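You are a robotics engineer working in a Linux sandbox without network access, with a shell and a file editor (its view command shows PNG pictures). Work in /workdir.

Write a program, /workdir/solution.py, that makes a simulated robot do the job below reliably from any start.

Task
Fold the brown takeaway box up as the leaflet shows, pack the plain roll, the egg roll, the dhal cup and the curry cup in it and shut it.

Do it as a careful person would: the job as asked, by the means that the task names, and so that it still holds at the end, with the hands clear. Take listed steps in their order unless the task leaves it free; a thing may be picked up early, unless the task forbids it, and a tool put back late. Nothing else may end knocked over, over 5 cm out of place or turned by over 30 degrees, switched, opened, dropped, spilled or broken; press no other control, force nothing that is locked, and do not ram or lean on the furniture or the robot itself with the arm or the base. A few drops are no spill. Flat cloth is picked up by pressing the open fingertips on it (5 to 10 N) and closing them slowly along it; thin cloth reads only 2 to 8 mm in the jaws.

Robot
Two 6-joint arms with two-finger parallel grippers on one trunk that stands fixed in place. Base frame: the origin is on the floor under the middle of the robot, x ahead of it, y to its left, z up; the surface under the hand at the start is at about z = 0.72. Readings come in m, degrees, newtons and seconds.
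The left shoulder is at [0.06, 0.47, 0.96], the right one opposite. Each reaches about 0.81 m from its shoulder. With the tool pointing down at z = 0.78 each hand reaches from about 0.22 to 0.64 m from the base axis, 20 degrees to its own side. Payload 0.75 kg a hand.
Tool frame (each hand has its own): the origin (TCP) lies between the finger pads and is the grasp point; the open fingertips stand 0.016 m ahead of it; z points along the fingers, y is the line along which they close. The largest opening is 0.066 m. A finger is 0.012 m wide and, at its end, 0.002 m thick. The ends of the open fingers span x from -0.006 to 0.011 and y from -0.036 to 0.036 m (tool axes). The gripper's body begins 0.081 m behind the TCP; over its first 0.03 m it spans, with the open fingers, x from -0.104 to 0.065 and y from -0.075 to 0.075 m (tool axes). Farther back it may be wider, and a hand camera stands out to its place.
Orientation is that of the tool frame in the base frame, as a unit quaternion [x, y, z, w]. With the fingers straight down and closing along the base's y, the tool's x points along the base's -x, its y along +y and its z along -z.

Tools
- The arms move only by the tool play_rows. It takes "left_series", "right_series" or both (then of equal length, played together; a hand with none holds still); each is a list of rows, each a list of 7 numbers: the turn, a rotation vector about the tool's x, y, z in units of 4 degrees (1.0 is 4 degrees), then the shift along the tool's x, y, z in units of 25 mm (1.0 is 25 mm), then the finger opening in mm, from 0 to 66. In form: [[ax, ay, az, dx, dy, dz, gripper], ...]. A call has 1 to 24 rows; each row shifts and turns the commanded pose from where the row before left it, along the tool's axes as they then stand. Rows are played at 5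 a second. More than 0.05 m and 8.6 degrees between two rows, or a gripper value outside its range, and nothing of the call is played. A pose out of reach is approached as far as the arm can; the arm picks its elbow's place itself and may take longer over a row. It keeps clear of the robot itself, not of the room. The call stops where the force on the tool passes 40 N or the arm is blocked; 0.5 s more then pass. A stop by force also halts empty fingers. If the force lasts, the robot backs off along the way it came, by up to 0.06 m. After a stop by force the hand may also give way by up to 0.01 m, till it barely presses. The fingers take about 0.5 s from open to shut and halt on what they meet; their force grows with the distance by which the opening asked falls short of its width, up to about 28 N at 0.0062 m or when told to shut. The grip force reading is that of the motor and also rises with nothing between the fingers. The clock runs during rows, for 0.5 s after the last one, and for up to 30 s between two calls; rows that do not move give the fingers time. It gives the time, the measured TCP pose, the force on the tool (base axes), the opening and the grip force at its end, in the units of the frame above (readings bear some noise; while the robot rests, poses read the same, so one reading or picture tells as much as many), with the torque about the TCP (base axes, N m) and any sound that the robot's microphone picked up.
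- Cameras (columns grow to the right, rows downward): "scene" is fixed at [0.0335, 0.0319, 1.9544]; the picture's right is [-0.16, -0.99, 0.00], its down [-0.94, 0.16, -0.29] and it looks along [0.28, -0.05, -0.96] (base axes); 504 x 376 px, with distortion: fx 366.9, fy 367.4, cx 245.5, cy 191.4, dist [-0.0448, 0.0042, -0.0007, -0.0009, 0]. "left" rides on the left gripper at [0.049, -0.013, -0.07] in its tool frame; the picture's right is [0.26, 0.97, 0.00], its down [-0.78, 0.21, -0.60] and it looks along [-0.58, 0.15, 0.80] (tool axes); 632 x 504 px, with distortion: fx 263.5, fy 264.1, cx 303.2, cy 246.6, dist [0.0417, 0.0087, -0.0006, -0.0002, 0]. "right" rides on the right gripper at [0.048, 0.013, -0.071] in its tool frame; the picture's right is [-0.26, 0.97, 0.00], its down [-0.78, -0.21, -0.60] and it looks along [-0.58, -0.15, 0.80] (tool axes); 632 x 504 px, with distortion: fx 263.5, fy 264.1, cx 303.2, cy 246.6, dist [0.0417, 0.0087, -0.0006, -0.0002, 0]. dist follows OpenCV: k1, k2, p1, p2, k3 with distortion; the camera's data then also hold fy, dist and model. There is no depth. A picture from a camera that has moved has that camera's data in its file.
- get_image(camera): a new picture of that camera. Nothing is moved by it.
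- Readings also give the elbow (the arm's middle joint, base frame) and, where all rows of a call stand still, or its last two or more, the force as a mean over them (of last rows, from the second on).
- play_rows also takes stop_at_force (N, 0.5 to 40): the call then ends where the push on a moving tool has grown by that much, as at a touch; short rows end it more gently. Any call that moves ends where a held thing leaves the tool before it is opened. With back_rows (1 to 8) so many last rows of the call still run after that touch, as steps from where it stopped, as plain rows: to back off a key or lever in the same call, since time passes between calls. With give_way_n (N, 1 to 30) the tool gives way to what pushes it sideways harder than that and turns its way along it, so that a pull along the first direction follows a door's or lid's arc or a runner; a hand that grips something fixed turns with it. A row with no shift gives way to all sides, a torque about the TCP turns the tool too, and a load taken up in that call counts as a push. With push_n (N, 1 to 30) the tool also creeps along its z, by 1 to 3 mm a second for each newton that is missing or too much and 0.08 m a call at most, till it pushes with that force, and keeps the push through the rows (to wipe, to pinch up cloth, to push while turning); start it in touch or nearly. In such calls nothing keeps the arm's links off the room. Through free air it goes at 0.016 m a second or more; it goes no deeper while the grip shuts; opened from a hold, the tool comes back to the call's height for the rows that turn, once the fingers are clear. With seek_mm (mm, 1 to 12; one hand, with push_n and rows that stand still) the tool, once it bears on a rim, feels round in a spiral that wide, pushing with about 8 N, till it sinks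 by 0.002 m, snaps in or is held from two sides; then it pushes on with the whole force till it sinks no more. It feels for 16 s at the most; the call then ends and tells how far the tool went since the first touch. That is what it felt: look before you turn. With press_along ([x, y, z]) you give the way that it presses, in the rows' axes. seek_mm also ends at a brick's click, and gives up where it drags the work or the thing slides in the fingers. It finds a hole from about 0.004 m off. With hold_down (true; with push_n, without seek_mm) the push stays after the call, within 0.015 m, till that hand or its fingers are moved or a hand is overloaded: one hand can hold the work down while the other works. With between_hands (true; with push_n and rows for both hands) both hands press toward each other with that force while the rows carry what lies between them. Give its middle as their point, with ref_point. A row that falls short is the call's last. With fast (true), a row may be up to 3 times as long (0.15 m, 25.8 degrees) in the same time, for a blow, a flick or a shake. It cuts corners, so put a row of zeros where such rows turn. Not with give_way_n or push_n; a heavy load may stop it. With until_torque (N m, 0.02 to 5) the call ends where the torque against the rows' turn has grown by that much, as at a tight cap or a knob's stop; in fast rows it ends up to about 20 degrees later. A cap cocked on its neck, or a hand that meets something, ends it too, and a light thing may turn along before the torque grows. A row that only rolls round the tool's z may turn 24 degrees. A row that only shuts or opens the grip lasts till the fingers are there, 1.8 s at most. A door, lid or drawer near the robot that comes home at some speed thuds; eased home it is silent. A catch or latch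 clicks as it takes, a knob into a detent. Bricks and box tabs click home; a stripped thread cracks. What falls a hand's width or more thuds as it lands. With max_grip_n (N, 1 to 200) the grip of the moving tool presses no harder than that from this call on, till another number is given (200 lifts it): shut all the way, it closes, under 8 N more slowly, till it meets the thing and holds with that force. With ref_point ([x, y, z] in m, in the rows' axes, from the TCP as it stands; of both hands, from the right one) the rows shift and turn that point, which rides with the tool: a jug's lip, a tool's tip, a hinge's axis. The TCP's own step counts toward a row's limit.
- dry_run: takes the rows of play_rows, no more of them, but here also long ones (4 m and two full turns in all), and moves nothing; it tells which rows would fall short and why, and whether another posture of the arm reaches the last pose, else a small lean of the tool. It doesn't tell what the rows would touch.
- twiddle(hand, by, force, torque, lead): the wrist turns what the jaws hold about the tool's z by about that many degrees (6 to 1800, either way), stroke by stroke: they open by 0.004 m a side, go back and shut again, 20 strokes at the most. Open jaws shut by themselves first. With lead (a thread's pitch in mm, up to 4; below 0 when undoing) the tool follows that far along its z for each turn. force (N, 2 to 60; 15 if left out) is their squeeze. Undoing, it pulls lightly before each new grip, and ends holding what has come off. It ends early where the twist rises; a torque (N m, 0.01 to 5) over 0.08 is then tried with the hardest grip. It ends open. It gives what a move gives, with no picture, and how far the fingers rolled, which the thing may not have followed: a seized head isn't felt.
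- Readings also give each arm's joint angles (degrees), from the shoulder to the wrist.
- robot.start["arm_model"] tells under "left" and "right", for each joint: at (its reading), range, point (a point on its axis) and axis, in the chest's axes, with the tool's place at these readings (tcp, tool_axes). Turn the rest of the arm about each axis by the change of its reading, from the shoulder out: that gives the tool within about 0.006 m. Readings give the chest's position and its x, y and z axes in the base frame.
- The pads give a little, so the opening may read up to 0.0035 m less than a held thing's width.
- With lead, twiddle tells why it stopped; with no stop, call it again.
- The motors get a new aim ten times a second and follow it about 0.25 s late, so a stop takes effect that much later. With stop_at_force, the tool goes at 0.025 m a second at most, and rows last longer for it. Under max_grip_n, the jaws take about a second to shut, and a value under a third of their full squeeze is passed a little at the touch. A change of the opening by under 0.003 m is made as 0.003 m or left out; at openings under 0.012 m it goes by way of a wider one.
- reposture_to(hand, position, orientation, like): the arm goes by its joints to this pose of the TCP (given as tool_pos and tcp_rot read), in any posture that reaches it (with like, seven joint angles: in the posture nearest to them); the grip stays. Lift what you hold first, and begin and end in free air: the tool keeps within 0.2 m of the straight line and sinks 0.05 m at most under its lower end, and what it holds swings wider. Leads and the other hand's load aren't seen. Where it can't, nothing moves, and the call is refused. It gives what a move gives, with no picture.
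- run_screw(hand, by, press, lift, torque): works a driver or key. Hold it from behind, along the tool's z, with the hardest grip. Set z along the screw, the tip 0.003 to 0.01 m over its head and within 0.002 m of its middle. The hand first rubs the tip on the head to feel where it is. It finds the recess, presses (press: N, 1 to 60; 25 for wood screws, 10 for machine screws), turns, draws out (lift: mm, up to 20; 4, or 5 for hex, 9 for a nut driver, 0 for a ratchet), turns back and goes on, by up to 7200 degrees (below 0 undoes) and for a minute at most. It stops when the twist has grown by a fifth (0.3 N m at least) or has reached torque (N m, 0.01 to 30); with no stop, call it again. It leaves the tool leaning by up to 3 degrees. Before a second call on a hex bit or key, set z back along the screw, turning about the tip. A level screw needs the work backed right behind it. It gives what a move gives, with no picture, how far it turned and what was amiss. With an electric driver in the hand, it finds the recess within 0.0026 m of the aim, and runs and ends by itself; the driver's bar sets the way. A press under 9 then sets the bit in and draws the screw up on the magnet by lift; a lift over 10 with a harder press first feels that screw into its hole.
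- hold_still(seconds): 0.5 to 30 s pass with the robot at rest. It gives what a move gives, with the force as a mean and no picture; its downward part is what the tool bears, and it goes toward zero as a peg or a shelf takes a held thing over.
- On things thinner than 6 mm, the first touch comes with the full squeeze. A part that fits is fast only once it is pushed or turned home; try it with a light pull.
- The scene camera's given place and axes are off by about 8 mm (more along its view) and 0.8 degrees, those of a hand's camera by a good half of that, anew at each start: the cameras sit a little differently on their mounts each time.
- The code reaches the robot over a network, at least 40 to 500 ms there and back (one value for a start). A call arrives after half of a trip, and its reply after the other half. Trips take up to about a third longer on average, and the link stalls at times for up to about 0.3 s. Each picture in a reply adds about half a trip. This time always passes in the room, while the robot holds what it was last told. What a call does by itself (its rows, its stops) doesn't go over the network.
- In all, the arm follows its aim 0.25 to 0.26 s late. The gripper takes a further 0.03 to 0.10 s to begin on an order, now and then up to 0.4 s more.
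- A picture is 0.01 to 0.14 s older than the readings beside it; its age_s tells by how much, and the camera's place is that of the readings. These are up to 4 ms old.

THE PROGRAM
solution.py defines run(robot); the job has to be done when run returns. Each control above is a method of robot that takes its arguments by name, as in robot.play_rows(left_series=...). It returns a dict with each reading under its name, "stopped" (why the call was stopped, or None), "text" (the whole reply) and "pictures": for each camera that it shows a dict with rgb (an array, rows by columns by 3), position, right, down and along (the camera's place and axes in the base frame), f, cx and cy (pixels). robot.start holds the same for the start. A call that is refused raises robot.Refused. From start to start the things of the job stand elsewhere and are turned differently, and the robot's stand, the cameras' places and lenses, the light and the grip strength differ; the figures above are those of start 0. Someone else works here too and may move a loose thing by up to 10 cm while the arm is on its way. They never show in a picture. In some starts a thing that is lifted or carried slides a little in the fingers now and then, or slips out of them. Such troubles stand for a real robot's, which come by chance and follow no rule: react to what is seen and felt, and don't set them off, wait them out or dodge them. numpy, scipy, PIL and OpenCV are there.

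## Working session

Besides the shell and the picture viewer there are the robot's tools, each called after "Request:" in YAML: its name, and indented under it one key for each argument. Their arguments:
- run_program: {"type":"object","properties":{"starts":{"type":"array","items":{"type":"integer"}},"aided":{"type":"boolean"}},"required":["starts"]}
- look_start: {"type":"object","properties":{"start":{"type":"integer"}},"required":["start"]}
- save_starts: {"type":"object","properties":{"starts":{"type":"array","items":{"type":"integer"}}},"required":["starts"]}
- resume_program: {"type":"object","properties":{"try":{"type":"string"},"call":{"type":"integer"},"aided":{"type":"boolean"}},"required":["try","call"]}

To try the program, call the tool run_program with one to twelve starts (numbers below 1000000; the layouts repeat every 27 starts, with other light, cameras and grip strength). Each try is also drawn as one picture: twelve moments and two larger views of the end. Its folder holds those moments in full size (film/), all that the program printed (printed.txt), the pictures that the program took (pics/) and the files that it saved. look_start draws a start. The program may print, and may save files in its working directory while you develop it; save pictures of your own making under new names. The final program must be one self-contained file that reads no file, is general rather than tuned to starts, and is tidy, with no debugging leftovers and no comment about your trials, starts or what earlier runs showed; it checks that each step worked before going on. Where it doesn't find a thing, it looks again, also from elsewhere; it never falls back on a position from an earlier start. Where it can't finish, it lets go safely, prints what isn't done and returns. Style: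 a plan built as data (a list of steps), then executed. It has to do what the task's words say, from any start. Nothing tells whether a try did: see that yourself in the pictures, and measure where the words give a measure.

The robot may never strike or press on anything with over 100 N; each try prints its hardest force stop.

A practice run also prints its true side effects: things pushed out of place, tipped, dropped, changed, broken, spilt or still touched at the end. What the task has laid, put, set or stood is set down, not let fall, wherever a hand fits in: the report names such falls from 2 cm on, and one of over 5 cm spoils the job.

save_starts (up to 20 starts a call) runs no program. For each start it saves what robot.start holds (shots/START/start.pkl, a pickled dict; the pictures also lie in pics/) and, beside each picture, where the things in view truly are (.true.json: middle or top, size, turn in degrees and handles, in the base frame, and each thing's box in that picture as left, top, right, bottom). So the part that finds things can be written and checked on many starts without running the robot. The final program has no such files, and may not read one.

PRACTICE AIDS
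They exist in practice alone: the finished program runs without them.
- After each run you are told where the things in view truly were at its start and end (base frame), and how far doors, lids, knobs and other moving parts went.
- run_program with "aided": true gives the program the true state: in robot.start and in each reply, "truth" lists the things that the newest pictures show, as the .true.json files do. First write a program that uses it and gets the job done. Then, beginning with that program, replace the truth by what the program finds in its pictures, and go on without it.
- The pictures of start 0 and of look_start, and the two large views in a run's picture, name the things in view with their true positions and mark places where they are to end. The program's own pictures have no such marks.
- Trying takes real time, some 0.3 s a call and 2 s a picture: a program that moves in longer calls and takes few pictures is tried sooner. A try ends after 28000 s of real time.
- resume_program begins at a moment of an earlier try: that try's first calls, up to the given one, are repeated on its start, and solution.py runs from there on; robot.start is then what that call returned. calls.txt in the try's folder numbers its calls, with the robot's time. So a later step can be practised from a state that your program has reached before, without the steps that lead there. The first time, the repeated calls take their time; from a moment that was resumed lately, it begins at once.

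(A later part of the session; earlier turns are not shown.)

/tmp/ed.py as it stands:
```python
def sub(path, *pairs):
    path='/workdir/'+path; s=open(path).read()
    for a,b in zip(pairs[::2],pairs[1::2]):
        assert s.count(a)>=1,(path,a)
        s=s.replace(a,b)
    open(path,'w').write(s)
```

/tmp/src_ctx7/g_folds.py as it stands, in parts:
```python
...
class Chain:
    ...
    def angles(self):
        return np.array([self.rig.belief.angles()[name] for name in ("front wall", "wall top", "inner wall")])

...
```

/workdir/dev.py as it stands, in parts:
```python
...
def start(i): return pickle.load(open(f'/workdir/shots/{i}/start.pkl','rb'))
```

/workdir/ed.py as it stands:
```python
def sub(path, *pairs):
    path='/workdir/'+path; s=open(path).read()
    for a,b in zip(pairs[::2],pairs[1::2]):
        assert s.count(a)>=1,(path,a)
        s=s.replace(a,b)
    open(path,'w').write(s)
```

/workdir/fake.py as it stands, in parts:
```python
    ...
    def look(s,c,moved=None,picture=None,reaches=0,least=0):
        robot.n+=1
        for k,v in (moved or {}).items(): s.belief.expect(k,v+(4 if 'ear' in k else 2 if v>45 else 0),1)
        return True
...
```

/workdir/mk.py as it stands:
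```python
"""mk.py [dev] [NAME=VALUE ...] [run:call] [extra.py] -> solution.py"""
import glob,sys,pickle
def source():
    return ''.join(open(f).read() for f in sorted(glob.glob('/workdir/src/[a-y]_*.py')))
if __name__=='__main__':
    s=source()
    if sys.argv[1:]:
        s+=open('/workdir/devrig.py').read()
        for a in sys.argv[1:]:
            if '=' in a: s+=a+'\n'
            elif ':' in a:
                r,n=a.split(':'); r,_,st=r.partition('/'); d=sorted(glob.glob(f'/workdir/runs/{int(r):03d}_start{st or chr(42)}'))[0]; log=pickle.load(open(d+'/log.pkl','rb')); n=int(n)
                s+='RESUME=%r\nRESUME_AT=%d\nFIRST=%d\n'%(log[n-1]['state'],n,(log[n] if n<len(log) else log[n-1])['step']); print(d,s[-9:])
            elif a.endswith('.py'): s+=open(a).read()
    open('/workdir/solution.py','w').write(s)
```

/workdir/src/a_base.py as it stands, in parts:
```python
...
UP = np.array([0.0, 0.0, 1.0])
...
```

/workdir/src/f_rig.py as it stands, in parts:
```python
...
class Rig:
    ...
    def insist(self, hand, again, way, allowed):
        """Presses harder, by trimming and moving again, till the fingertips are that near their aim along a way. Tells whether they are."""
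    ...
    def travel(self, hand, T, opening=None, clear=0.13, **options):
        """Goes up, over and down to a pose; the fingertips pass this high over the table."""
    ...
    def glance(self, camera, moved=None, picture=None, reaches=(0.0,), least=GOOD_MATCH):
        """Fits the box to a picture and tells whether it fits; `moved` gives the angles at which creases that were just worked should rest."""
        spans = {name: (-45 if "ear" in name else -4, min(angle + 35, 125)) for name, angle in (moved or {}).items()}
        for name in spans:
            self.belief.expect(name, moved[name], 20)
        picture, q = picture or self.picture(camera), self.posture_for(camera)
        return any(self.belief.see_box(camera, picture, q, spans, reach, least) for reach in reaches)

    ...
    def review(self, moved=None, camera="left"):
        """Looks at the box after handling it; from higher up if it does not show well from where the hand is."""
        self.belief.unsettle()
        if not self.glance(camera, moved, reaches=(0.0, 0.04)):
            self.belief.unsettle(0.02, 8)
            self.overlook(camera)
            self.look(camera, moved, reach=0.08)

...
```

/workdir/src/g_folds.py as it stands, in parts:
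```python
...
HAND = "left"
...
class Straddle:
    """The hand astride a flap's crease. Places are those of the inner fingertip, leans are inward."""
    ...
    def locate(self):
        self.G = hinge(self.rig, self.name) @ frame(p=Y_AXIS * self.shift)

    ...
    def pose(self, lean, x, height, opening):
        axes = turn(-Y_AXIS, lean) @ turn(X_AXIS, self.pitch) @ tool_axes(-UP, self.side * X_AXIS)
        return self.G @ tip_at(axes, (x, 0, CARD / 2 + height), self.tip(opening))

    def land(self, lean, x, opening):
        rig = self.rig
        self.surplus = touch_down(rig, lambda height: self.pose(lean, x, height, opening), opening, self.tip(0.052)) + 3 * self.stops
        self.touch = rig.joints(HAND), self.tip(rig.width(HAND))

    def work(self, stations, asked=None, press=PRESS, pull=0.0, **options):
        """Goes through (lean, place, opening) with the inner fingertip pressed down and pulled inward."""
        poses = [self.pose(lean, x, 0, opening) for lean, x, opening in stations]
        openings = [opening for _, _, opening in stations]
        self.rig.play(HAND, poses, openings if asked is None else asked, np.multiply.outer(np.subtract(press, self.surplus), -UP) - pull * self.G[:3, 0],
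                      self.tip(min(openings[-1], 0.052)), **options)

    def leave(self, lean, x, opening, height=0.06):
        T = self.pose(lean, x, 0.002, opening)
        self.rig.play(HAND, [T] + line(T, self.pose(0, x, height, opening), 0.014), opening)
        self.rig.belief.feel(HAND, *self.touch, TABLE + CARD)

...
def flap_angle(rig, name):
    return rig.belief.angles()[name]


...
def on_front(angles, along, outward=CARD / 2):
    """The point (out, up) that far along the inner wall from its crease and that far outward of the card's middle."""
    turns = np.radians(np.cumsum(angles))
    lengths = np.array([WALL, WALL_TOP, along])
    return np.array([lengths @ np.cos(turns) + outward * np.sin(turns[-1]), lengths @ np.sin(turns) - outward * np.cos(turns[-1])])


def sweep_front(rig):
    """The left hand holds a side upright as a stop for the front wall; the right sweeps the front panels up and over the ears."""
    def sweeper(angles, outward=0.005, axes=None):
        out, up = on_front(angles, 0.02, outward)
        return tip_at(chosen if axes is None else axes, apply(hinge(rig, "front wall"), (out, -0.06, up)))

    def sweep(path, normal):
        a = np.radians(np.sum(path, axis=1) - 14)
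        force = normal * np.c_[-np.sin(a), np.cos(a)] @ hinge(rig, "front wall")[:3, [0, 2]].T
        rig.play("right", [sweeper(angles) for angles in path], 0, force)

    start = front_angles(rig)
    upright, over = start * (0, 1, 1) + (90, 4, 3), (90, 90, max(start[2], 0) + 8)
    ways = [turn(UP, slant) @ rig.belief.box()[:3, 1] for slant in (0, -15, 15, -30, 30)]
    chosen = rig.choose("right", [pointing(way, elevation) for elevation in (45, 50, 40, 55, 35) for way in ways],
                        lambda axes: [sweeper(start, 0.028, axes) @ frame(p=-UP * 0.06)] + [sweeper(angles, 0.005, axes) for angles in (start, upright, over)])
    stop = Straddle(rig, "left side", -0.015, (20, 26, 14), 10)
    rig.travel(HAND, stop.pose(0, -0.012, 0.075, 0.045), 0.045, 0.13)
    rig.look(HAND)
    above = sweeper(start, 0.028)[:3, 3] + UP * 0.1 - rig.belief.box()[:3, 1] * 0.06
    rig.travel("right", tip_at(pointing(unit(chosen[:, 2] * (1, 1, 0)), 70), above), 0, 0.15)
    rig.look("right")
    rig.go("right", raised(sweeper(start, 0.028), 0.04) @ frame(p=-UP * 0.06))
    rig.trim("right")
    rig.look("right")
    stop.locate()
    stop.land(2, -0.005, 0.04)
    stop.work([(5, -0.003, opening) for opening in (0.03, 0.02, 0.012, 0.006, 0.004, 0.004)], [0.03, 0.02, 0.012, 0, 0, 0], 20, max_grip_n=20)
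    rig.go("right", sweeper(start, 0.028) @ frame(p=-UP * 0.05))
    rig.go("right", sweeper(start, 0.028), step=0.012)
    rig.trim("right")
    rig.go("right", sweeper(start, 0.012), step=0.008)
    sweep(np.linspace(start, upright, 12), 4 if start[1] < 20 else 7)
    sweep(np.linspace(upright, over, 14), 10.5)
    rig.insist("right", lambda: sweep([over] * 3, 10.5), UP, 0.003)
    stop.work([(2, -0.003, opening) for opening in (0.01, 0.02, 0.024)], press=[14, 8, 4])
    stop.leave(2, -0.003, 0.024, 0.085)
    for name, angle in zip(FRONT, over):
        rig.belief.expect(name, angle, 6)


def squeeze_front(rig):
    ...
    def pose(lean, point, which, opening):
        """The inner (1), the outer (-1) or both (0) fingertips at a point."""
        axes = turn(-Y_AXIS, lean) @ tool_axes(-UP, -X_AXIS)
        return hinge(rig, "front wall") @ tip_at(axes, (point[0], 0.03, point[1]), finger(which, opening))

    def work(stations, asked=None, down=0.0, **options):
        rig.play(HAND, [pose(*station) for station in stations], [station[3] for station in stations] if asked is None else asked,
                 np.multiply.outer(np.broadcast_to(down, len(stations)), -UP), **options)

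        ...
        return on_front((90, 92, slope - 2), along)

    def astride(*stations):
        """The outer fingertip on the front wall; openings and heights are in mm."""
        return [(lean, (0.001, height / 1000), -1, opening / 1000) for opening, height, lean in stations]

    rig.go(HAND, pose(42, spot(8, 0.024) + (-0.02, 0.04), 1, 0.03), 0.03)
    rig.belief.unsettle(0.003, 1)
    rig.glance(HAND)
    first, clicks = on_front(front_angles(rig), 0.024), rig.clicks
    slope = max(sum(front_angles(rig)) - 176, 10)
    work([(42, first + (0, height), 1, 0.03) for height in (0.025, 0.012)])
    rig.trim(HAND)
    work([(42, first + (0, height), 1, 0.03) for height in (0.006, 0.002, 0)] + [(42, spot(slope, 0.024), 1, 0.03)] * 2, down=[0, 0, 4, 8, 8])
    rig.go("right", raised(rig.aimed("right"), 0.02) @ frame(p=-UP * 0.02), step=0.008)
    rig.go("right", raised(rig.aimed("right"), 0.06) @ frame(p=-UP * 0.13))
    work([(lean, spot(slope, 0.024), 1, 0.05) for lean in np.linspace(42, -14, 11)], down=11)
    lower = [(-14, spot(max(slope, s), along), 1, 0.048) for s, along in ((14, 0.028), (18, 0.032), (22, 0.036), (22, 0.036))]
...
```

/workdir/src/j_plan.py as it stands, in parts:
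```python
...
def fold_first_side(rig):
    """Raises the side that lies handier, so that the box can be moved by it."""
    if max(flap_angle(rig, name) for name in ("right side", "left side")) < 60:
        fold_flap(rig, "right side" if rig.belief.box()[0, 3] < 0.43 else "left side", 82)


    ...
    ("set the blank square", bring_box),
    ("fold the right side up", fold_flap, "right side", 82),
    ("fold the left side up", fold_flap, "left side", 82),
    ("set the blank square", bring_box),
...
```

Request:
run_program:
  starts: [17,0,13]
  aided: true

```text
start 17: the program ran to its end; ended at 615 s after 292 calls; force stops 0; side effects: none; picture: runs/071_start17/film.png
truly, at the start (base frame, m): brown takeaway box middle [0.417, 0.207, 0.721], turned -3.0 degrees; plain roll middle [0.489, -0.044, 0.733], turned -88.0 degrees; brown takeaway box inside top [0.417, 0.209, 0.723], turned -3.0 degrees; egg roll middle [0.553, -0.154, 0.733], turned -91.0 degrees; dhal cup middle [0.33, -0.102, 0.734], turned 67.0 degrees; curry cup middle [0.422, -0.109, 0.734], turned -92.0 degrees; brown takeaway box front wall middle [0.413, 0.099, 0.721], turned to -0.0 degrees (shut 90.0, open 0.0); brown takeaway box wall top middle [0.411, 0.069, 0.721], turned to -0.0 degrees (shut 90.0, open 0.0); brown takeaway box left side middle [0.294, 0.213, 0.721], turned to -0.0 degrees (shut 90.0, open 0.0); brown takeaway box left front ear middle [0.29, 0.105, 0.721], turned to -0.0 degrees (shut 90.0, open 0.0); brown takeaway box inner wall middle [0.41, 0.04, 0.721], turned to -0.0 degrees (shut 90.0, open 0.0); brown takeaway box back wall middle [0.422, 0.316, 0.721], turned to -0.0 degrees (shut 90.0, open 0.0); brown takeaway box right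 side middle [0.54, 0.202, 0.721], turned to 0.0 degrees (shut 90.0, open 0.0); brown takeaway box right front ear middle [0.536, 0.095, 0.721], turned to -0.0 degrees (shut 90.0, open 0.0); brown takeaway box left back ear middle [0.299, 0.32, 0.721], turned to 0.0 degrees (shut 90.0, open 0.0); brown takeaway box right back ear middle [0.545, 0.31, 0.721], turned to 0.0 degrees (shut 90.0, open 0.0)
truly, at the end (base frame, m): brown takeaway box middle [0.415, 0.169, 0.722], turned 1.0 degrees; plain roll middle [0.489, -0.044, 0.733], turned -88.0 degrees; brown takeaway box inside top [0.415, 0.17, 0.723], turned 1.0 degrees; egg roll middle [0.553, -0.154, 0.733], turned -91.0 degrees; dhal cup middle [0.33, -0.102, 0.734], turned 67.0 degrees; curry cup middle [0.422, -0.109, 0.734], turned -92.0 degrees; brown takeaway box inner wall middle [0.418, 0.056, 0.788], turned to 55.6 degrees (shut 90.0, open 0.0); brown takeaway box right side middle [0.516, 0.171, 0.748], turned to 80.6 degrees (shut 90.0, open 0.0); brown takeaway box wall top middle [0.418, 0.047, 0.761], turned to 14.5 degrees (shut 90.0, open 0.0); brown takeaway box front wall middle [0.418, 0.068, 0.74], turned to 44.0 degrees (shut 90.0, open 0.0); brown takeaway box left front ear middle [0.346, 0.087, 0.752], turned to 85.9 degrees (shut 90.0, open 0.0); brown takeaway box right back ear middle [0.486, 0.255, 0.752], turned to 77.8 degrees (shut 90.0, open 0.0); brown takeaway box left side middle [0.315, 0.166, 0.748], turned to 80.8 degrees (shut 90.0, open 0.0); brown takeaway box left back ear middle [0.339, 0.256, 0.752], turned to 67.7 degrees (shut 90.0, open 0.0); brown takeaway box back wall middle [0.413, 0.277, 0.721], turned to -0.0 degrees (shut 90.0, open 0.0); brown takeaway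 box lid middle [0.411, 0.38, 0.721], turned to -0.0 degrees (shut 90.0, open 0.0)
truly, parts that move: brown takeaway box front wall turns from 90 (shut) to 0 (open) degrees: -0 at the start, -0 to 90.5 on the way, 44 at the end; brown takeaway box wall top turns from 90 (shut) to 0 (open) degrees: -0 at the start, -0 to 26.3 on the way, 14.5 at the end; brown takeaway box left side turns from 90 (shut) to 0 (open) degrees: -0 at the start, -0 to 138.5 on the way, 80.8 at the end; brown takeaway box left front ear turns from 90 (shut) to 0 (open) degrees: -0 at the start, -8.1 to 144.4 on the way, 85.9 at the end; brown takeaway box inner wall turns from 90 (shut) to 0 (open) degrees: -0 at the start, -0 to 97.8 on the way, 55.6 at the end; brown takeaway box back wall turns from 90 (shut) to 0 (open) degrees: -0 at the start, -2 to 0.3 on the way, -0 at the end; brown takeaway box right side turns from 90 (shut) to 0 (open) degrees: 0 at the start, 0 to 136.8 on the way, 80.6 at the end; brown takeaway box right front ear turns from 90 (shut) to 0 (open) degrees: -0 at the start, -4.4 to 143.5 on the way, 79.7 at the end

start 0: the program ran to its end; ended at 716 s after 293 calls; force stops 0; side effects: none; picture: runs/071_start0/film.png
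truly, at the start (base frame, m): brown takeaway box middle [0.371, 0.312, 0.721], turned 9.0 degrees; plain roll middle [0.619, 0.075, 0.733], turned 6.0 degrees; brown takeaway box inside top [0.371, 0.314, 0.723], turned 9.0 degrees; egg roll middle [0.47, -0.033, 0.733], turned -77.0 degrees; dhal cup middle [0.456, 0.054, 0.734], turned -112.0 degrees; curry cup middle [0.315, 0.034, 0.734], turned -126.0 degrees; brown takeaway box back wall middle [0.354, 0.419, 0.721], turned to -0.0 degrees (shut 90.0, open 0.0); brown takeaway box right back ear middle [0.476, 0.438, 0.721], turned to 0.0 degrees (shut 90.0, open 0.0); brown takeaway box right side middle [0.493, 0.332, 0.721], turned to 0.0 degrees (shut 90.0, open 0.0); brown takeaway box left back ear middle [0.233, 0.399, 0.721], turned to 0.0 degrees (shut 90.0, open 0.0); brown takeaway box left side middle [0.25, 0.293, 0.721], turned to -0.0 degrees (shut 90.0, open 0.0); brown takeaway box lid middle [0.338, 0.521, 0.721], turned to -0.0 degrees (shut 90.0, open 0.0); brown takeaway box front wall middle [0.388, 0.205, 0.721], turned to -0.0 degrees (shut 90.0, open 0.0); brown takeaway box right lid wing middle [0.448, 0.542, 0.721], turned to 0.0 degrees (shut 90.0, open 0.0); brown takeaway box wall top middle [0.393, 0.176, 0.721], turned to -0.0 degrees (shut 90.0, open 0.0); brown takeaway box right front ear middle [0.51, 0.226, 0.721], turned to -0.0 degrees (shut 90.0, open 0.0)
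truly, at the end (base frame, m): brown takeaway box middle [0.424, 0.183, 0.722], turned 5.0 degrees; plain roll middle [0.619, 0.075, 0.733], turned 6.0 degrees; brown takeaway box inside top [0.424, 0.185, 0.723], turned 5.0 degrees; egg roll middle [0.47, -0.033, 0.733], turned -77.0 degrees; dhal cup middle [0.456, 0.047, 0.734], turned -112.0 degrees; curry cup middle [0.315, 0.034, 0.734], turned -126.0 degrees; brown takeaway box inner wall middle [0.434, 0.066, 0.789], turned to 19.2 degrees (shut 90.0, open 0.0); brown takeaway box wall top middle [0.434, 0.061, 0.76], turned to 41.8 degrees (shut 90.0, open 0.0); brown takeaway box front wall middle [0.433, 0.082, 0.739], turned to 41.0 degrees (shut 90.0, open 0.0); brown takeaway box left front ear middle [0.359, 0.098, 0.752], turned to 86.9 degrees (shut 90.0, open 0.0); brown takeaway box right side middle [0.524, 0.191, 0.748], turned to 82.0 degrees (shut 90.0, open 0.0); brown takeaway box left side middle [0.324, 0.175, 0.748], turned to 81.3 degrees (shut 90.0, open 0.0); brown takeaway box right back ear middle [0.489, 0.273, 0.752], turned to 77.9 degrees (shut 90.0, open 0.0); brown takeaway box left back ear middle [0.346, 0.257, 0.752], turned to 85.6 degrees (shut 90.0, open 0.0); brown takeaway box back wall middle [0.415, 0.291, 0.721], turned to -0.0 degrees (shut 90.0, open 0.0); brown takeaway box lid middle [0.407, 0.394, 0.721], turned to -0.0 degrees (shut 90.0, open 0.0)
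truly, parts that move: brown takeaway box back wall turns from 90 (shut) to 0 (open) degrees: -0 at the start, -2 to 0.2 on the way, -0 at the end; brown takeaway box right back ear turns from 90 (shut) to 0 (open) degrees: 0 at the start, -8.1 to 133.5 on the way, 77.9 at the end; brown takeaway box right side turns from 90 (shut) to 0 (open) degrees: 0 at the start, 0 to 138.6 on the way, 82 at the end; brown takeaway box left back ear turns from 90 (shut) to 0 (open) degrees: 0 at the start, -9 to 144.7 on the way, 85.6 at the end; brown takeaway box left side turns from 90 (shut) to 0 (open) degrees: -0 at the start, -0 to 138.9 on the way, 81.3 at the end; brown takeaway box lid turns from 90 (shut) to 0 (open) degrees: -0 at the start, -0.9 to 0.1 on the way, -0 at the end; brown takeaway box front wall turns from 90 (shut) to 0 (open) degrees: -0 at the start, -0 to 90.5 on the way, 41 at the end; brown takeaway box right lid wing turns from 90 (shut) to 0 (open) degrees: 0 at the start, 0 to 0 on the way, 0 at the end

start 13: the program ran to its end; ended at 666 s after 298 calls; force stops 0; side effects: none; picture: runs/071_start13/film.png
truly, at the start (base frame, m): brown takeaway box middle [0.49, 0.261, 0.721], turned -5.0 degrees; plain roll middle [0.568, 0.015, 0.733], turned -95.0 degrees; brown takeaway box inside top [0.49, 0.262, 0.723], turned -5.0 degrees; egg roll middle [0.619, -0.104, 0.733], turned -90.0 degrees; dhal cup middle [0.407, 0.043, 0.734], turned 21.0 degrees; curry cup middle [0.463, -0.063, 0.734], turned 141.0 degrees; brown takeaway box inner wall middle [0.475, 0.094, 0.721], turned to -0.0 degrees (shut 90.0, open 0.0); brown takeaway box left side middle [0.367, 0.272, 0.721], turned to 0.0 degrees (shut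 90.0, open 0.0); brown takeaway box wall top middle [0.477, 0.123, 0.721], turned to -0.0 degrees (shut 90.0, open 0.0); brown takeaway box left front ear middle [0.358, 0.164, 0.721], turned to -0.0 degrees (shut 90.0, open 0.0); brown takeaway box left back ear middle [0.377, 0.379, 0.721], turned to 0.0 degrees (shut 90.0, open 0.0); folded orange t-shirt middle [0.569, -0.322, 0.749], turned -89.0 degrees; brown takeaway box front wall middle [0.48, 0.153, 0.721], turned to -0.0 degrees (shut 90.0, open 0.0); folded orange t-shirt middle [0.576, -0.319, 0.729], turned -91.0 degrees; brown takeaway box back wall middle [0.499, 0.369, 0.721], turned to -0.0 degrees (shut 90.0, open 0.0); brown takeaway box right front ear middle [0.603, 0.143, 0.721], turned to -0.0 degrees (shut 90.0, open 0.0)
truly, at the end (base frame, m): brown takeaway box middle [0.437, 0.251, 0.722], turned -2.0 degrees; plain roll middle [0.568, 0.015, 0.733], turned -95.0 degrees; brown takeaway box inside top [0.437, 0.253, 0.723], turned -2.0 degrees; egg roll middle [0.619, -0.104, 0.733], turned -90.0 degrees; dhal cup middle [0.41, 0.037, 0.734], turned 19.0 degrees; curry cup middle [0.463, -0.063, 0.734], turned 141.0 degrees; brown takeaway box inner wall middle [0.432, 0.114, 0.77], turned to 47.4 degrees (shut 90.0, open 0.0); brown takeaway box right front ear middle [0.506, 0.168, 0.752], turned to 84.3 degrees (shut 90.0, open 0.0); brown takeaway box wall top middle [0.433, 0.117, 0.742], turned to 19.9 degrees (shut 90.0, open 0.0); brown takeaway box front wall middle [0.434, 0.145, 0.731], turned to 20.4 degrees (shut 90.0, open 0.0); brown takeaway box left front ear middle [0.364, 0.175, 0.751], turned to 89.7 degrees (shut 90.0, open 0.0); brown takeaway box right side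 middle [0.538, 0.248, 0.748], turned to 81.0 degrees (shut 90.0, open 0.0); brown takeaway box left side middle [0.338, 0.255, 0.748], turned to 83.9 degrees (shut 90.0, open 0.0); brown takeaway box right back ear middle [0.513, 0.334, 0.752], turned to 76.9 degrees (shut 90.0, open 0.0); brown takeaway box left back ear middle [0.37, 0.333, 0.751], turned to 87.1 degrees (shut 90.0, open 0.0); brown takeaway box back wall middle [0.441, 0.359, 0.722], turned to 0.0 degrees (shut 90.0, open 0.0)
truly, parts that move: brown takeaway box inner wall turns from 90 (shut) to 0 (open) degrees: -0 at the start, -0 to 89.3 on the way, 47.4 at the end; brown takeaway box left side turns from 90 (shut) to 0 (open) degrees: 0 at the start, 0 to 142 on the way, 83.9 at the end; brown takeaway box wall top turns from 90 (shut) to 0 (open) degrees: -0 at the start, -0 to 42.6 on the way, 19.9 at the end; brown takeaway box left front ear turns from 90 (shut) to 0 (open) degrees: -0 at the start, -15.9 to 152.5 on the way, 89.7 at the end; brown takeaway box left back ear turns from 90 (shut) to 0 (open) degrees: 0 at the start, -15.8 to 147.9 on the way, 87.1 at the end; brown takeaway box front wall turns from 90 (shut) to 0 (open) degrees: -0 at the start, -0 to 90.5 on the way, 20.4 at the end; brown takeaway box back wall turns from 90 (shut) to 0 (open) degrees: -0 at the start, -1.9 to 0.2 on the way, 0 at the end; brown takeaway box right front ear turns from 90 (shut) to 0 (open) degrees: -0 at the start, -6 to 145.6 on the way, 84.3 at the end
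```

```bash
cd /workdir && python3 sm.py 71 && python3 sm.py 71/17 s13 && python3 sm.py 71/0 s13 && python3 sm.py 71/13 s13
```

```text
071_start0 0@0 1@27 2@67 3@74 4@74 5@115 6@122 7@154 8@184 9@204 10@234 11@241 12@250 13@257 
   !! Trouble: the tabs did not click 
   end (after #293, 1013s) RS=82 LS=81 RFE=87 LFE=87 RBE=78 LBE=86 FW=41 WT=42 IW=19 BW=-0 lid=0 RLW=0 LLW=0 LF=0
071_start13 0@0 1@27 2@67 3@74 4@115 5@115 6@123 7@155 [#165 l BAD] [#165 l BAD] 8@187 9@208 10@239 11@246 12@255 13@262 
   !! Trouble: the tabs did not click 
   end (after #298, 956s) RS=81 LS=84 RFE=84 LFE=90 RBE=77 LBE=87 FW=20 WT=20 IW=47 BW=0 lid=-0 RLW=0 LLW=0 LF=0
071_start17 0@0 1@23 2@64 3@71 4@71 5@113 6@120 7@152 8@182 9@202 10@232 11@239 12@248 13@255 [#274 l BAD] 
   !! Trouble: the tabs did not click 
   end (after #292, 897s) RS=81 LS=81 RFE=80 LFE=86 RBE=78 LBE=68 FW=44 WT=14 IW=56 BW=-0 lid=-0 RLW=0 LLW=0 LF=-0
== 13 fold the wall top and the inner wall over (after #255, 803s)
#256 travel<sweep_front l -104,11,79 e1,0,0 F0,-1,2 w44.9/0 |
#257 LOOK l m0.99 at 418,202,1 err 7,-7,-1.4
#258 travel<sweep_front r -66,-225,144 e-1,1,-1 F-2,-2,1 w0.0/23 |
#259 LOOK r m0.84 at 418,204,1 err 7,-5,-1.2
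#260 sweep_front<roll_over r -56,-203,116 e1,-1,0 F1,1,3 w0.0/23 |
#261 LOOK r m0.92 at 418,205,1 err 7,-4,-1.1
#262 touch_down<land l -110,10,14 e0,0,0 F-3,1,2 w39.8/0 |
#263 touch_down<land l -110,9,5 e1,-1,1 F-1,1,14 w39.8/0 |
#264 work<sweep_front l -101,11,4 e-5,0,0 F-8,3,25 w3.7/13 | box=408,209,1 LFE=88 LS=92
#265 sweep_front<roll_over r -61,-196,66 e-1,-1,-1 F-4,-5,3 w0.0/23 |
#266 sweep_front<roll_over r -61,-161,29 e0,0,-1 F-5,-6,3 w0.0/23 |
#267 sweep_front<roll_over r -61,-151,42 e-1,-1,-2 F-1,-1,-4 w0.0/23 | FW=45
#268 sweep<sweep_front r -61,-82,84 e-1,1,3 F-6,-12,3 w0.0/23 | FW=90 IW=6 RFE=91 WT=7
#269 sweep<sweep_front r -64,-47,62 e-1,2,2 F2,2,11 w0.0/23 | IW=80 WT=21
#270 sweep<<lambda> r -67,-50,57 e-7,4,2 F1,8,13 w0.0/23 | FW=89 IW=92 RS=81
#271 work<sweep_front l -107,9,5 e-1,-1,1 F3,-2,-3 w23.9/0 | box=412,205,0 IW=96 LS=82 WT=23
#272 leave<sweep_front l -107,9,91 e-2,-1,2 F-1,1,-4 w23.9/0 | box=411,171,0 IW=98 LBE=68 RS=83 WT=26
#273 squeeze_front<roll_over l 28,-42,100 e-2,0,-2 F-5,2,2 w29.9/0 |
#274 LOOK l m0.00 BAD at 418,205,1 err 7,34,0.9 RS=76(83) RFE=84(89) LFE=86(89) LBE=89(68) WT=90(26) IW=9(98)
#275 work<squeeze_front l 26,-64,71 e-1,-1,-1 F-4,2,2 w29.9/0 |
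#276 work<squeeze_front l 30,-57,51 e0,5,-9 F-1,0,2 w29.9/0 |
#277 squeeze_front<roll_over r -56,-74,80 e4,-6,-9 F7,9,-4 w0.0/23 | box=415,169,1 FW=50 IW=57 LFE=86 RFE=85 RS=81 WT=15
#278 squeeze_front<roll_over r -60,-167,238 e1,-6,-3 F6,6,0 w0.0/23 |
#279 work<squeeze_front l 23,-70,29 e-7,5,-14 F-6,8,2 w49.9/0 | FW=44
#280 work<squeeze_front l 24,-61,22 e-2,2,-6 F8,-8,-3 w46.9/0 |
#281 work<<lambda> l 28,-62,29 e-1,1,-2 F8,-7,-4 w46.9/0 |
#282 work<<lambda> l 31,-63,36 e1,1,1 F-1,2,-2 w46.9/0 |
#283 work<squeeze_front l 34,-67,20 e4,0,6 F6,-5,-3 w30.1/0 |
#284 work<squeeze_front l 35,-70,18 e5,-2,10 F-5,4,2 w30.1/0 |
#285 work<squeeze_front l 36,-79,21 e6,-1,11 F-6,6,2 w0.0/26 |
#286 work<squeeze_front l 28,-71,1 e-2,7,-1 F-2,0,15 w0.0/25 |
#287 work<squeeze_front l 35,-80,25 e5,-2,11 F-6,7,1 w0.0/26 |
#288 work<squeeze_front l 29,-71,1 e-1,7,-1 F-1,2,15 w0.0/26 |
#289 work<squeeze_front l 35,-78,26 e5,0,12 F-6,5,1 w0.0/26 |
#290 work<squeeze_front l 29,-70,1 e-1,8,-1 F-1,1,15 w0.0/26 |
#291 work<squeeze_front l 35,-78,25 e5,0,10 F-6,5,2 w0.0/26 |
#292 work<squeeze_front l 34,-77,119 e4,1,9 F0,0,-2 w65.5/0 | RFE=80
!! <run_path>.Trouble: the tabs did not click
== end (after #292, 897s) RS=81 LS=81 RFE=80 LFE=86 RBE=78 LBE=68 FW=44 WT=14 IW=56 BW=-0 lid=-0 RLW=0 LLW=0 LF=-0

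== 13 fold the wall top and the inner wall over (after #257, 908s)
#258 travel<sweep_front l -108,14,80 e0,1,0 F2,-2,2 w44.9/0 |
#259 LOOK l m0.98 at 413,219,1 err 3,3,-0.4
#260 travel<sweep_front r -66,-235,131 e-1,-1,-2 F0,0,2 w0.0/21 |
#261 LOOK r m0.94 at 412,219,1 err 2,3,-0.4
#262 sweep_front<roll_over r -52,-212,103 e2,0,0 F0,1,2 w0.0/21 |
#263 LOOK r m0.71 at 412,222,1 err 2,6,-0.2
#264 touch_down<land l -112,10,12 e0,0,0 F-2,1,4 w39.8/0 |
#265 touch_down<land l -108,12,5 e3,2,1 F-2,2,17 w39.4/0 | BW=0
#266 work<sweep_front l -100,13,4 e-5,2,0 F-10,4,25 w2.4/23 | LS=92
#267 sweep_front<roll_over r -59,-202,56 e1,1,0 F-2,-4,3 w0.0/22 |
#268 sweep_front<roll_over r -59,-161,28 e0,0,0 F-4,-5,3 w0.0/21 |
#269 sweep_front<roll_over r -59,-151,39 e1,0,-1 F0,-1,-3 w0.0/21 | FW=40
#270 sweep<sweep_front r -63,-82,79 e-3,1,-2 F-4,-10,4 w0.0/21 | FW=90 IW=6 RFE=91 WT=8
#271 sweep<sweep_front r -72,-50,52 e-12,5,-3 F-4,-3,14 w0.0/21 | IW=48 RFE=94 RS=87 WT=68
#272 work<sweep_front l -105,11,5 e1,1,1 F1,-1,-3 w24.0/0 | box=412,212,-1 FW=86 IW=44 LS=88 RFE=89 WT=76
#273 leave<sweep_front l -104,10,91 e2,0,3 F0,1,-4 w24.0/0 |
#274 squeeze_front<roll_over l 31,-41,99 e1,1,-2 F-5,2,2 w29.9/0 | IW=40 WT=80
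#275 LOOK l m0.78 at 412,220,-0 err 0,8,0.8 RS=80(88) LS=80(88) RFE=85(89) WT=89(80) IW=9(40)
#276 work<squeeze_front l 28,-65,72 e-1,0,-1 F-6,1,2 w29.9/0 |
#277 work<squeeze_front l 28,-55,50 e-2,7,-10 F0,-1,3 w29.9/0 |
#278 squeeze_front<roll_over r -60,-73,79 e-1,-3,-8 F5,8,-5 w0.0/21 | box=424,183,5 FW=54 IW=24 LFE=87 LS=81 RFE=87 RS=82 WT=52
#279 squeeze_front<roll_over r -59,-177,220 e-1,0,-1 F4,5,-2 w0.0/21 | FW=50 IW=22 WT=46
#280 work<squeeze_front l 23,-71,29 e-7,4,-16 F-5,6,1 w49.9/0 | FW=41 IW=19 WT=40 DC=456,47,734,-112
#281 work<squeeze_front l 24,-60,22 e-2,2,-5 F7,-6,-3 w46.9/0 |
#282 work<<lambda> l 28,-64,31 e0,0,-1 F1,1,-3 w46.9/0 |
#283 work<<lambda> l 29,-65,33 e-1,-1,-2 F7,-6,-3 w46.9/0 |
#284 work<squeeze_front l 32,-65,18 e2,2,4 F6,-5,-4 w30.4/0 |
#285 work<squeeze_front l 34,-67,15 e4,1,7 F-5,4,2 w30.4/0 |
#286 work<squeeze_front l 34,-80,18 e4,-2,8 F-4,5,1 w0.0/20 |
#287 work<squeeze_front l 28,-71,2 e-2,7,-1 F-2,1,17 w0.0/20 |
#288 work<squeeze_front l 34,-80,21 e4,-2,7 F-6,5,2 w0.0/22 |
#289 work<squeeze_front l 29,-72,2 e-1,6,-1 F0,0,16 w0.0/22 |
#290 work<squeeze_front l 34,-81,24 e4,-3,9 F-5,6,2 w0.0/22 |
#291 work<squeeze_front l 29,-72,2 e-1,6,0 F1,0,16 w0.0/22 |
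#292 work<squeeze_front l 33,-80,22 e3,-2,8 F-6,5,2 w0.0/22 |
#293 work<squeeze_front l 33,-78,117 e3,-1,7 F0,-1,-4 w65.8/0 |
!! <run_path>.Trouble: the tabs did not click
== end (after #293, 1013s) RS=82 LS=81 RFE=87 LFE=87 RBE=78 LBE=86 FW=41 WT=42 IW=19 BW=-0 lid=0 RLW=0 LLW=0 LF=0

== 13 fold the wall top and the inner wall over (after #262, 842s)
#263 travel<sweep_front l -107,11,79 e0,0,0 F1,-2,3 w44.9/0 |
#264 LOOK l m0.97 at 444,201,1 err 3,6,0.5
#265 travel<sweep_front r -64,-229,140 e-1,1,0 F0,0,2 w0.0/24 |
#266 LOOK r m0.90 at 444,201,0 err 3,6,0.4
#267 sweep_front<roll_over r -59,-210,104 e0,0,0 F1,1,2 w0.0/24 |
#268 LOOK r m0.77 at 443,203,0 err 2,8,0.2
#269 touch_down<land l -110,10,13 e0,0,0 F-3,2,4 w39.8/0 |
#270 touch_down<land l -111,11,5 e1,0,0 F-4,1,17 w39.4/0 |
#271 work<sweep_front l -101,11,5 e-6,1,1 F-10,5,25 w2.7/18 | box=438,195,-1 LS=92
#272 sweep_front<roll_over r -61,-202,57 e-1,1,1 F-3,-4,3 w0.0/24 |
#273 sweep_front<roll_over r -60,-162,27 e0,0,0 F-5,-6,3 w0.0/23 |
#274 sweep_front<roll_over r -59,-153,38 e1,-1,-2 F1,-1,-4 w0.0/23 |
#275 sweep<sweep_front r -61,-82,82 e-1,1,1 F-5,-10,3 w0.0/24 | FW=90 IW=6 RFE=91 WT=7
#276 sweep<sweep_front r -68,-48,57 e-8,6,2 F-3,0,13 w0.0/23 | FW=88 IW=82 WT=26
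#277 work<sweep_front l -106,10,5 e0,-1,1 F5,-3,-4 w23.7/0 | box=442,191,-2 IW=89 LS=84
#278 leave<sweep_front l -109,11,88 e-3,0,0 F0,0,-4 w23.7/0 | IW=85 WT=31
#279 squeeze_front<roll_over l 27,-42,98 e-3,0,-3 F-7,2,2 w29.7/0 | WT=33
#280 LOOK l m0.79 at 445,201,-1 err 3,10,1.1 RS=79(82) RFE=82(89) FW=83(88) WT=89(33) IW=9(84)
#281 work<squeeze_front l 24,-71,73 e-2,-1,-1 F-6,2,2 w29.7/0 | IW=83
#282 work<squeeze_front l 30,-58,54 e0,4,-7 F1,0,4 w29.4/0 |
#283 squeeze_front<roll_over r -60,-72,82 e0,-1,-4 F5,9,-5 w0.0/24 | box=441,188,-1
#284 squeeze_front<roll_over r -57,-177,221 e0,0,0 F5,6,-1 w0.0/24 |
#285 work<squeeze_front l 26,-70,31 e-4,5,-14 F-8,8,1 w50.4/0 | box=439,243,-1 FW=21 IW=48 RFE=76 WT=18
#286 work<squeeze_front l 29,-59,22 e-1,2,-6 F9,-9,-4 w47.4/0 | box=439,246,-1
#287 work<<lambda> l 27,-62,29 e-1,0,-2 F9,-7,-3 w47.4/0 | FW=23
#288 work<<lambda> l 30,-65,35 e0,-1,0 F4,-5,-3 w47.4/0 |
#289 work<squeeze_front l 35,-65,20 e5,2,5 F8,-7,-3 w29.5/0 | box=441,251,0 RFE=82
#290 work<squeeze_front l 36,-68,18 e6,0,10 F-7,5,2 w29.4/0 |
#291 work<squeeze_front l 37,-79,24 e7,-1,13 F-7,7,4 w3.7/33 | box=444,247,-1 IW=43 WT=31
#292 work<squeeze_front l 30,-74,3 e0,4,0 F0,-2,14 w4.2/33 | box=438,257,-2 FW=0 IW=60 WT=43
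#293 work<squeeze_front l 34,-79,25 e4,-1,11 F-7,5,1 w1.8/32 | box=441,250,-2 FW=22 IW=47 WT=20
#294 work<squeeze_front l 31,-74,3 e1,4,1 F1,0,14 w1.8/33 | box=440,261,-3 FW=0 IW=75
#295 work<squeeze_front l 36,-79,26 e6,-1,12 F-8,7,2 w1.8/33 | box=440,251,-2 FW=19 IW=49
#296 work<squeeze_front l 31,-77,6 e1,1,3 F2,-3,17 w1.8/33 | box=438,259,-3 FW=0 IW=79 WT=15
#297 work<squeeze_front l 35,-79,26 e5,-1,12 F-8,7,2 w1.8/33 | box=437,251,-2 FW=20 IW=48 WT=20
#298 work<squeeze_front l 34,-76,119 e4,1,9 F0,-1,-2 w65.5/0 | RFE=84
!! <run_path>.Trouble: the tabs did not click
== end (after #298, 956s) RS=81 LS=84 RFE=84 LFE=90 RBE=77 LBE=87 FW=20 WT=20 IW=47 BW=0 lid=-0 RLW=0 LLW=0 LF=0
```

```bash
cd /workdir && python3 sm.py 70/17 s13 | head -32; python3 sm.py 70/13 s13 | head -22; cat pics.py; ls runs/052*; 
```

```text
== 13 fold the wall top and the inner wall over (after #241, 680s)
#242 travel<roll_over l -57,9,80 e0,0,0 F0,-1,2 w0.0/26 |
#243 LOOK l m0.89 at 416,199,0 err 5,-7,-0.7
#244 travel<roll_over r -60,-228,145 e-1,2,0 F-2,-1,2 w0.0/25 |
#245 LOOK r m0.80 at 417,201,1 err 6,-5,-0.5
#246 roll_over r -55,-206,114 e0,0,0 F0,1,3 w0.0/26 |
#247 LOOK r m0.97 at 418,203,1 err 7,-3,-0.2
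#248 work<roll_over l -56,8,1 e-1,0,0 F-3,4,30 w0.0/25 |
#249 roll_over r -58,-196,66 e-3,0,-1 F-4,-5,3 w0.0/25 |
#250 roll_over r -58,-164,43 e-1,0,0 F-4,-6,3 w0.0/26 |
#251 sweep<roll_over r -59,-84,93 e-4,2,2 F-4,-8,3 w0.0/25 | FW=90 IW=3 RFE=90 WT=4
#252 sweep<roll_over r -61,-56,83 e-6,3,0 F-6,-10,9 w0.0/25 | FW=97 IW=13 LFE=127 LS=75 RFE=132 WT=22
#253 sweep<roll_over r -59,-38,69 e-4,5,14 F-10,-21,22 w0.0/25 | FW=101 LFE=136 LS=72 RFE=143 RS=73 WT=51
#254 work<roll_over l -55,8,70 e0,-1,0 F0,1,-4 w0.0/26 | box=413,208,1 LFE=138 RFE=139
#255 roll_over l 28,-50,93 e-2,1,-2 F-5,2,3 w29.9/0 | WT=54
#256 work<roll_over l 28,-64,74 e-1,0,-1 F-5,2,2 w29.9/0 |
#257 work<roll_over l 31,-63,69 e1,-1,5 F-4,0,13 w28.8/0 | LFE=141 RFE=141 WT=57
#258 roll_over r -53,-61,78 e2,-1,-3 F5,7,-5 w0.0/25 | IW=9 WT=59
#259 roll_over r -56,-169,217 e1,-3,1 F5,6,-2 w0.0/25 |
#260 work<roll_over l 34,-77,55 e4,3,4 F-3,3,15 w55.7/0 | box=414,210,2 IW=5 WT=62
#261 work<roll_over l 37,-73,62 e0,0,0 F-2,2,3 w37.7/0 | box=417,208,2 FW=98 LFE=128 RFE=128 WT=58 >> row 6 : the force on the tool passed its limit at 52 N (the readings are from after the 
!! <run_path>.Stopped: a move was stopped: row 6 : the force on the tool passed its limit at 52 N (the readings are from after the stop)
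== end (after #261, 723s) RS=74 LS=73 RFE=128 LFE=128 RBE=79 LBE=85 FW=98 WT=58 IW=4 BW=-0 lid=-0 RLW=0 LLW=0 LF=-0

== 13 fold the wall top and the inner wall over (after #264, 742s)
#265 travel<roll_over l -55,9,79 e0,0,0 F1,-1,2 w0.0/26 |
#266 LOOK l m0.77 at 443,200,0 err 5,4,0.3
#267 travel<roll_over r -64,-230,146 e-2,1,-1 F-5,-6,0 w0.0/26 |
#268 LOOK r m0.87 at 442,201,0 err 4,5,0.3
#269 roll_over r -61,-199,122 e0,0,0 F0,1,2 w0.0/26 |
#270 LOOK r m0.92 at 442,202,1 err 4,6,0.6
#271 work<roll_over l -56,9,1 e-1,0,0 F-4,1,26 w0.0/26 |
#272 roll_over r -62,-191,72 e1,0,0 F-3,-4,3 w0.0/26 |
#273 roll_over r -55,-165,44 e0,0,0 F-4,-5,3 w0.0/26 |
#274 sweep<roll_over r -59,-84,90 e-4,3,-1 F-5,-10,2 w0.0/26 | FW=90 IW=4 RFE=90 WT=4
#275 sweep<roll_over r -63,-55,81 e-8,3,-3 F-5,-11,6 w0.0/26 | FW=93 IW=13 LFE=111 RFE=106 WT=35
#276 sweep<roll_over r -57,-38,65 e-2,5,10 F-4,-6,13 w0.0/26 | IW=42 WT=45
#277 work<roll_over l -57,8,69 e-2,0,-1 F-1,0,-4 w0.0/26 | LFE=108
#278 roll_over l 27,-48,92 e-3,2,-2 F-6,2,2 w30.0/0 | WT=48
#279 work<roll_over l 26,-64,74 e-1,0,-1 F-5,3,3 w30.0/0 |
#280 work<roll_over l 31,-62,67 e1,1,2 F-7,1,12 w28.8/0 | IW=48
#281 roll_over r -59,-58,77 e0,0,-7 F5,8,-4 w0.0/26 |
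#282 roll_over r -84,-144,235 e-1,2,-1 F4,7,-1 w0.0/26 |
#283 work<roll_over l 35,-76,53 e5,3,1 F-4,3,11 w55.6/0 | box=440,199,0 LS=85 RS=85 WT=50
#284 work<roll_over l 38,-72,54 e8,-9,34 F-5,1,35 w38.7/2 | box=443,196,0 IW=70 LFE=105 RFE=104 WT=36
#285 work<roll_over l 34,-69,11 e4,-1,3 F-5,4,6 w27.6/2 | FW=90 IW=100 LFE=92 LS=87 RFE=92 RS=87 WT=59
"""pics.py run_dir cols scale n1 n2 ... : montage of logged pictures (rotated upright), optional crop via CROP env"""
import sys,os,glob,pickle,cv2,numpy as np
d=sys.argv[1]
if d=='last': d=max(glob.glob('/workdir/runs/*'),key=os.path.getmtime)
elif not os.path.exists(d): r,_,s=d.partition('/'); d=sorted(glob.glob(f'/workdir/runs/{int(r):03d}_start{s or chr(42)}'))[0]
log=pickle.load(open(d+'/log.pkl','rb')); cols=int(sys.argv[2]); sc=float(sys.argv[3])
ns=[int(a) for a in sys.argv[4:]] or [k+1 for k,e in enumerate(log) if e['kind']=='pic']
ims=[]
for n in ns:
    e=log[n-1]; im=e['pic']['rgb'][:,:,::-1]
    if 'CROP' in os.environ: x0,y0,x1,y1=map(int,os.environ['CROP'].split(',')); im=im[y0:y1,x0:x1]
    if e['cam']!='scene': im=cv2.rotate(im,cv2.ROTATE_180)
    im=cv2.resize(np.ascontiguousarray(im),None,fx=sc,fy=sc,interpolation=cv2.INTER_CUBIC if sc>1 else cv2.INTER_AREA)
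    cv2.putText(im,f"{n} {e['cam'][0]} {e['tag']}",(3,14),0,0.5,(0,255,255),1); ims.append(im)
h=max(i.shape[0] for i in ims); w=max(i.shape[1] for i in ims); M=np.zeros((-(-len(ims)//cols)*h,cols*w,3),np.uint8)
for k,i in enumerate(ims): M[k//cols*h:k//cols*h+i.shape[0],k%cols*w:k%cols*w+i.shape[1]]=i
cv2.imwrite('/workdir/v/a.png',M)
calls.txt
film
film.png
log.pkl
out.txt
pics
printed.txt
solution.py
```

```bash
cd /workdir && python3 sm.py 70/13 c284-300; cat runs/052*/out.txt | tail -32 | cut -c1-200
```

```text
#284 work<roll_over l 38,-72,54 e8,-9,34 F-5,1,35 w38.7/2 | box=443,196,0 IW=70 LFE=105 RFE=104 WT=36
#285 work<roll_over l 34,-69,11 e4,-1,3 F-5,4,6 w27.6/2 | FW=90 IW=100 LFE=92 LS=87 RFE=92 RS=87 WT=59
#286 work<roll_over l 32,-75,10 e2,3,0 F-7,8,2 w8.3/27 | box=440,199,724,0,1 IW=119
#287 work<roll_over l 32,-78,8 e2,0,6 F1,-2,32 w8.7/29 | box=440,197,0 WT=61
#288 work<roll_over l 31,-76,7 e1,2,-1 F-7,7,2 w30.6/4 | box=443,189,724,-1,1 FW=88 IW=104 LFE=89 RFE=89 WT=48
#289 work<roll_over l 30,-75,96 e0,3,-4 F0,1,-4 w40.6/4 | box=446,184,806,-2,4 FW=86 IW=94 WT=43
!! <run_path>.Trouble: the tabs did not click
== end (after #289, 799s) RS=88 LS=88 RFE=89 LFE=89 RBE=78 LBE=85 FW=86 WT=43 IW=94 BW=-2 lid=-0 RLW=0 LLW=0 LF=-0

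#205 start FTI [90, 67, 43] w 56.6 0.4 A [-39.  46.] B [17. 41.] F [-6.  5.] FW=90 IW=43 LBE=84 LFE=94? LS=87 RBE=84 RFE=93? RS=87 WT=67 box=421,196,-1
#206 near edge FTI [91, 72, 42] w 52.7 0.4 A [-50.  38.] B [ 3. 38.] F [6. 0.] WT=72 box=421,197,-1
#207 38 FTI [90, 96, 47] w 36.6 4.1 A [-35.  20.] B [ 1. 22.] F [4. 4.] IW=47 LS=90 RS=90 WT=96 box=422,200,-1
#208 28 FTI [90, 97, 60] w 29.2 1.0 A [-27.  10.] B [ 2. 14.] F [-3.  6.] IW=60 box=423,199,-1
#209 18 FTI [90, 70, 104] w 13.8 14.7 A [-16.  11.] B [-2. 12.] F [-6.  4.] IW=104 WT=70 box=423,202,-1
#210 squeezed FTI [90, 70, 110] w 8.5 18.3 A [-11.  12.] B [-2. 12.] F [-6.  3.] IW=110 LS=88 box=423,202,-1,t1
#211 rolled FTI [90, 70, 110] w 8.5 18.8 A [-9. 13.] B [-1. 12.] F [-6.  2.]  box=423,202,-1,t7
#212 back FTI [90, 76, 104] w 8.7 19.8 A [-9. 12.] B [-1. 12.] F [ 6. -2.] IW=104 WT=76 box=422,200,-1
   >> #213 None ['heard: click, click']
#213 pressed FTI [90, 80, 100] w 8.3 33.1 A [-12.   8.] B [-4.  8.] F [-11.  28.] IW=100 WT=80 box=421,203,-1
#214 open FTI [90, 80, 100] w 14.3 0.0 A [-11.   7.] B [3. 7.] F [ 2. -2.]  box=422,201,-1
#215 open FTI [90, 80, 100] w 30.1 0.0 A [-20.   8.] B [10.  8.] F [ 1. -3.]  box=422,201,-1
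#216 open FTI [90, 80, 100] w 60.3 0.0 A [-42.  17.] B [18. 17.] F [ 6. -3.]  box=422,201,-1
#218 look left  m 0.86 [0.4228 0.198 ] -0.6 RFE=85(93) LFE=89(94) LLW=3(0) | TRUE  box=422,201,-1
```

```bash
cd /workdir && python3 - <<'E'
from ed import sub
sub('src/g_folds.py','''def sweep_front(rig):
''','''def pinch_upright(hand):
    hand.locate()
    hand.land(2, -0.005, 0.04)
    hand.work([(5, -0.003, opening) for opening in (0.03, 0.02, 0.012, 0.006, 0.004, 0.004)], [0.03, 0.02, 0.012, 0, 0, 0], 20, max_grip_n=20)


def release_upright(hand):
    hand.work([(2, -0.003, opening) for opening in (0.01, 0.02, 0.024)], press=[14, 8, 4])
    hand.leave(2, -0.003, 0.024, 0.085)


def set_upright(rig, name):
    """Pinches a side upright: where a side leans out, its ears stand too high for the wall top to pass over."""
    hand = Straddle(rig, name, steepest=10)
    rig.travel(HAND, hand.pose(0, -0.012, 0.075, 0.045), 0.045, 0.11)
    rig.look(HAND)
    pinch_upright(hand)
    release_upright(hand)
    rig.review({name: 87})


def sweep_front(rig):
''',
'''    def sweeper(angles, outward=0.005, axes=None):
        out, up = on_front(angles, 0.02, outward)
''','''    def sweeper(angles, outward=0.005, axes=None):
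        out, up = on_front(angles, np.interp(angles[1], [45, 80], [0.02, 0.03]), outward)
''',
'''(90, 90, max(start[2], 0) + 8)''','''(90, 78, max(start[2], 0) + 10)''',
'''    stop.locate()
    stop.land(2, -0.005, 0.04)
    stop.work([(5, -0.003, opening) for opening in (0.03, 0.02, 0.012, 0.006, 0.004, 0.004)], [0.03, 0.02, 0.012, 0, 0, 0], 20, max_grip_n=20)
''','''    pinch_upright(stop)
''',
'''    sweep(np.linspace(upright, over, 14), 10.5)
    rig.insist("right", lambda: sweep([over] * 3, 10.5), UP, 0.003)
    stop.work([(2, -0.003, opening) for opening in (0.01, 0.02, 0.024)], press=[14, 8, 4])
    stop.leave(2, -0.003, 0.024, 0.085)
''','''    path = np.linspace(upright, over, 15)
    for part, normal in zip(np.split(path, 3), (9, 8.5, 7.5)):
        sweep(part, normal)
    rig.insist("right", lambda: sweep([over] * 3, 7.5), UP, 0.002)
    release_upright(stop)
''',
'''    rig.glance(HAND)
    first,''','''    rig.glance(HAND, {"inner wall": flap_angle(rig, "inner wall") + 8})
    first,''',
'''    sweep_front(rig)
    squeeze''','''    set_upright(rig, "right side")
    sweep_front(rig)
    squeeze''')
sub('src/j_plan.py','''else "left side", 82)''','''else "left side", 89)''','''"right side", 82)''','''"right side", 89)''','''fold_flap, "left side", 82)''','''fold_flap, "left side", 89)''')
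E
sed -i 's/    first, clicks = on_front(front_angles(rig), 0.024), rig.clicks/    first, clicks = on_front(front_angles(rig), 0.024), rig.clicks/' src/g_folds.py; python3 fake.py 17 0 13 && python3 mk.py dev TRIES=1
```

```text
17 233 1s 2->0.42,0.24 FAIL 11 fold the front wall up: the left hand does not reach there tilt_box:1207 choose:854 | tight
0 541 3s 2->0.41,0.29 12->0.41,0.21 14->0.41,0.29 p:l29,14c50 21 FAR0.00 p:l0,0c50 e:r8,0c22 e:l0,0c17 d:l0,0c50 c:l0,0c50 25->0.41,0.16 | tight 11l:7 21l:3 22l:4 22r:6
13 550 4s 2->0.45,0.28 12->0.45,0.20 14->0.45,0.28 p:l36,-10c50 p:l0,0c50 e:r36,0c50 e:l0,0c9 d:l0,0c50 c:r0,0c50 c:l0,0c50 25->0.45,0.16 | tight 11l:6 13r:7 21l:3 22l:6 22r:4 26r:5
```

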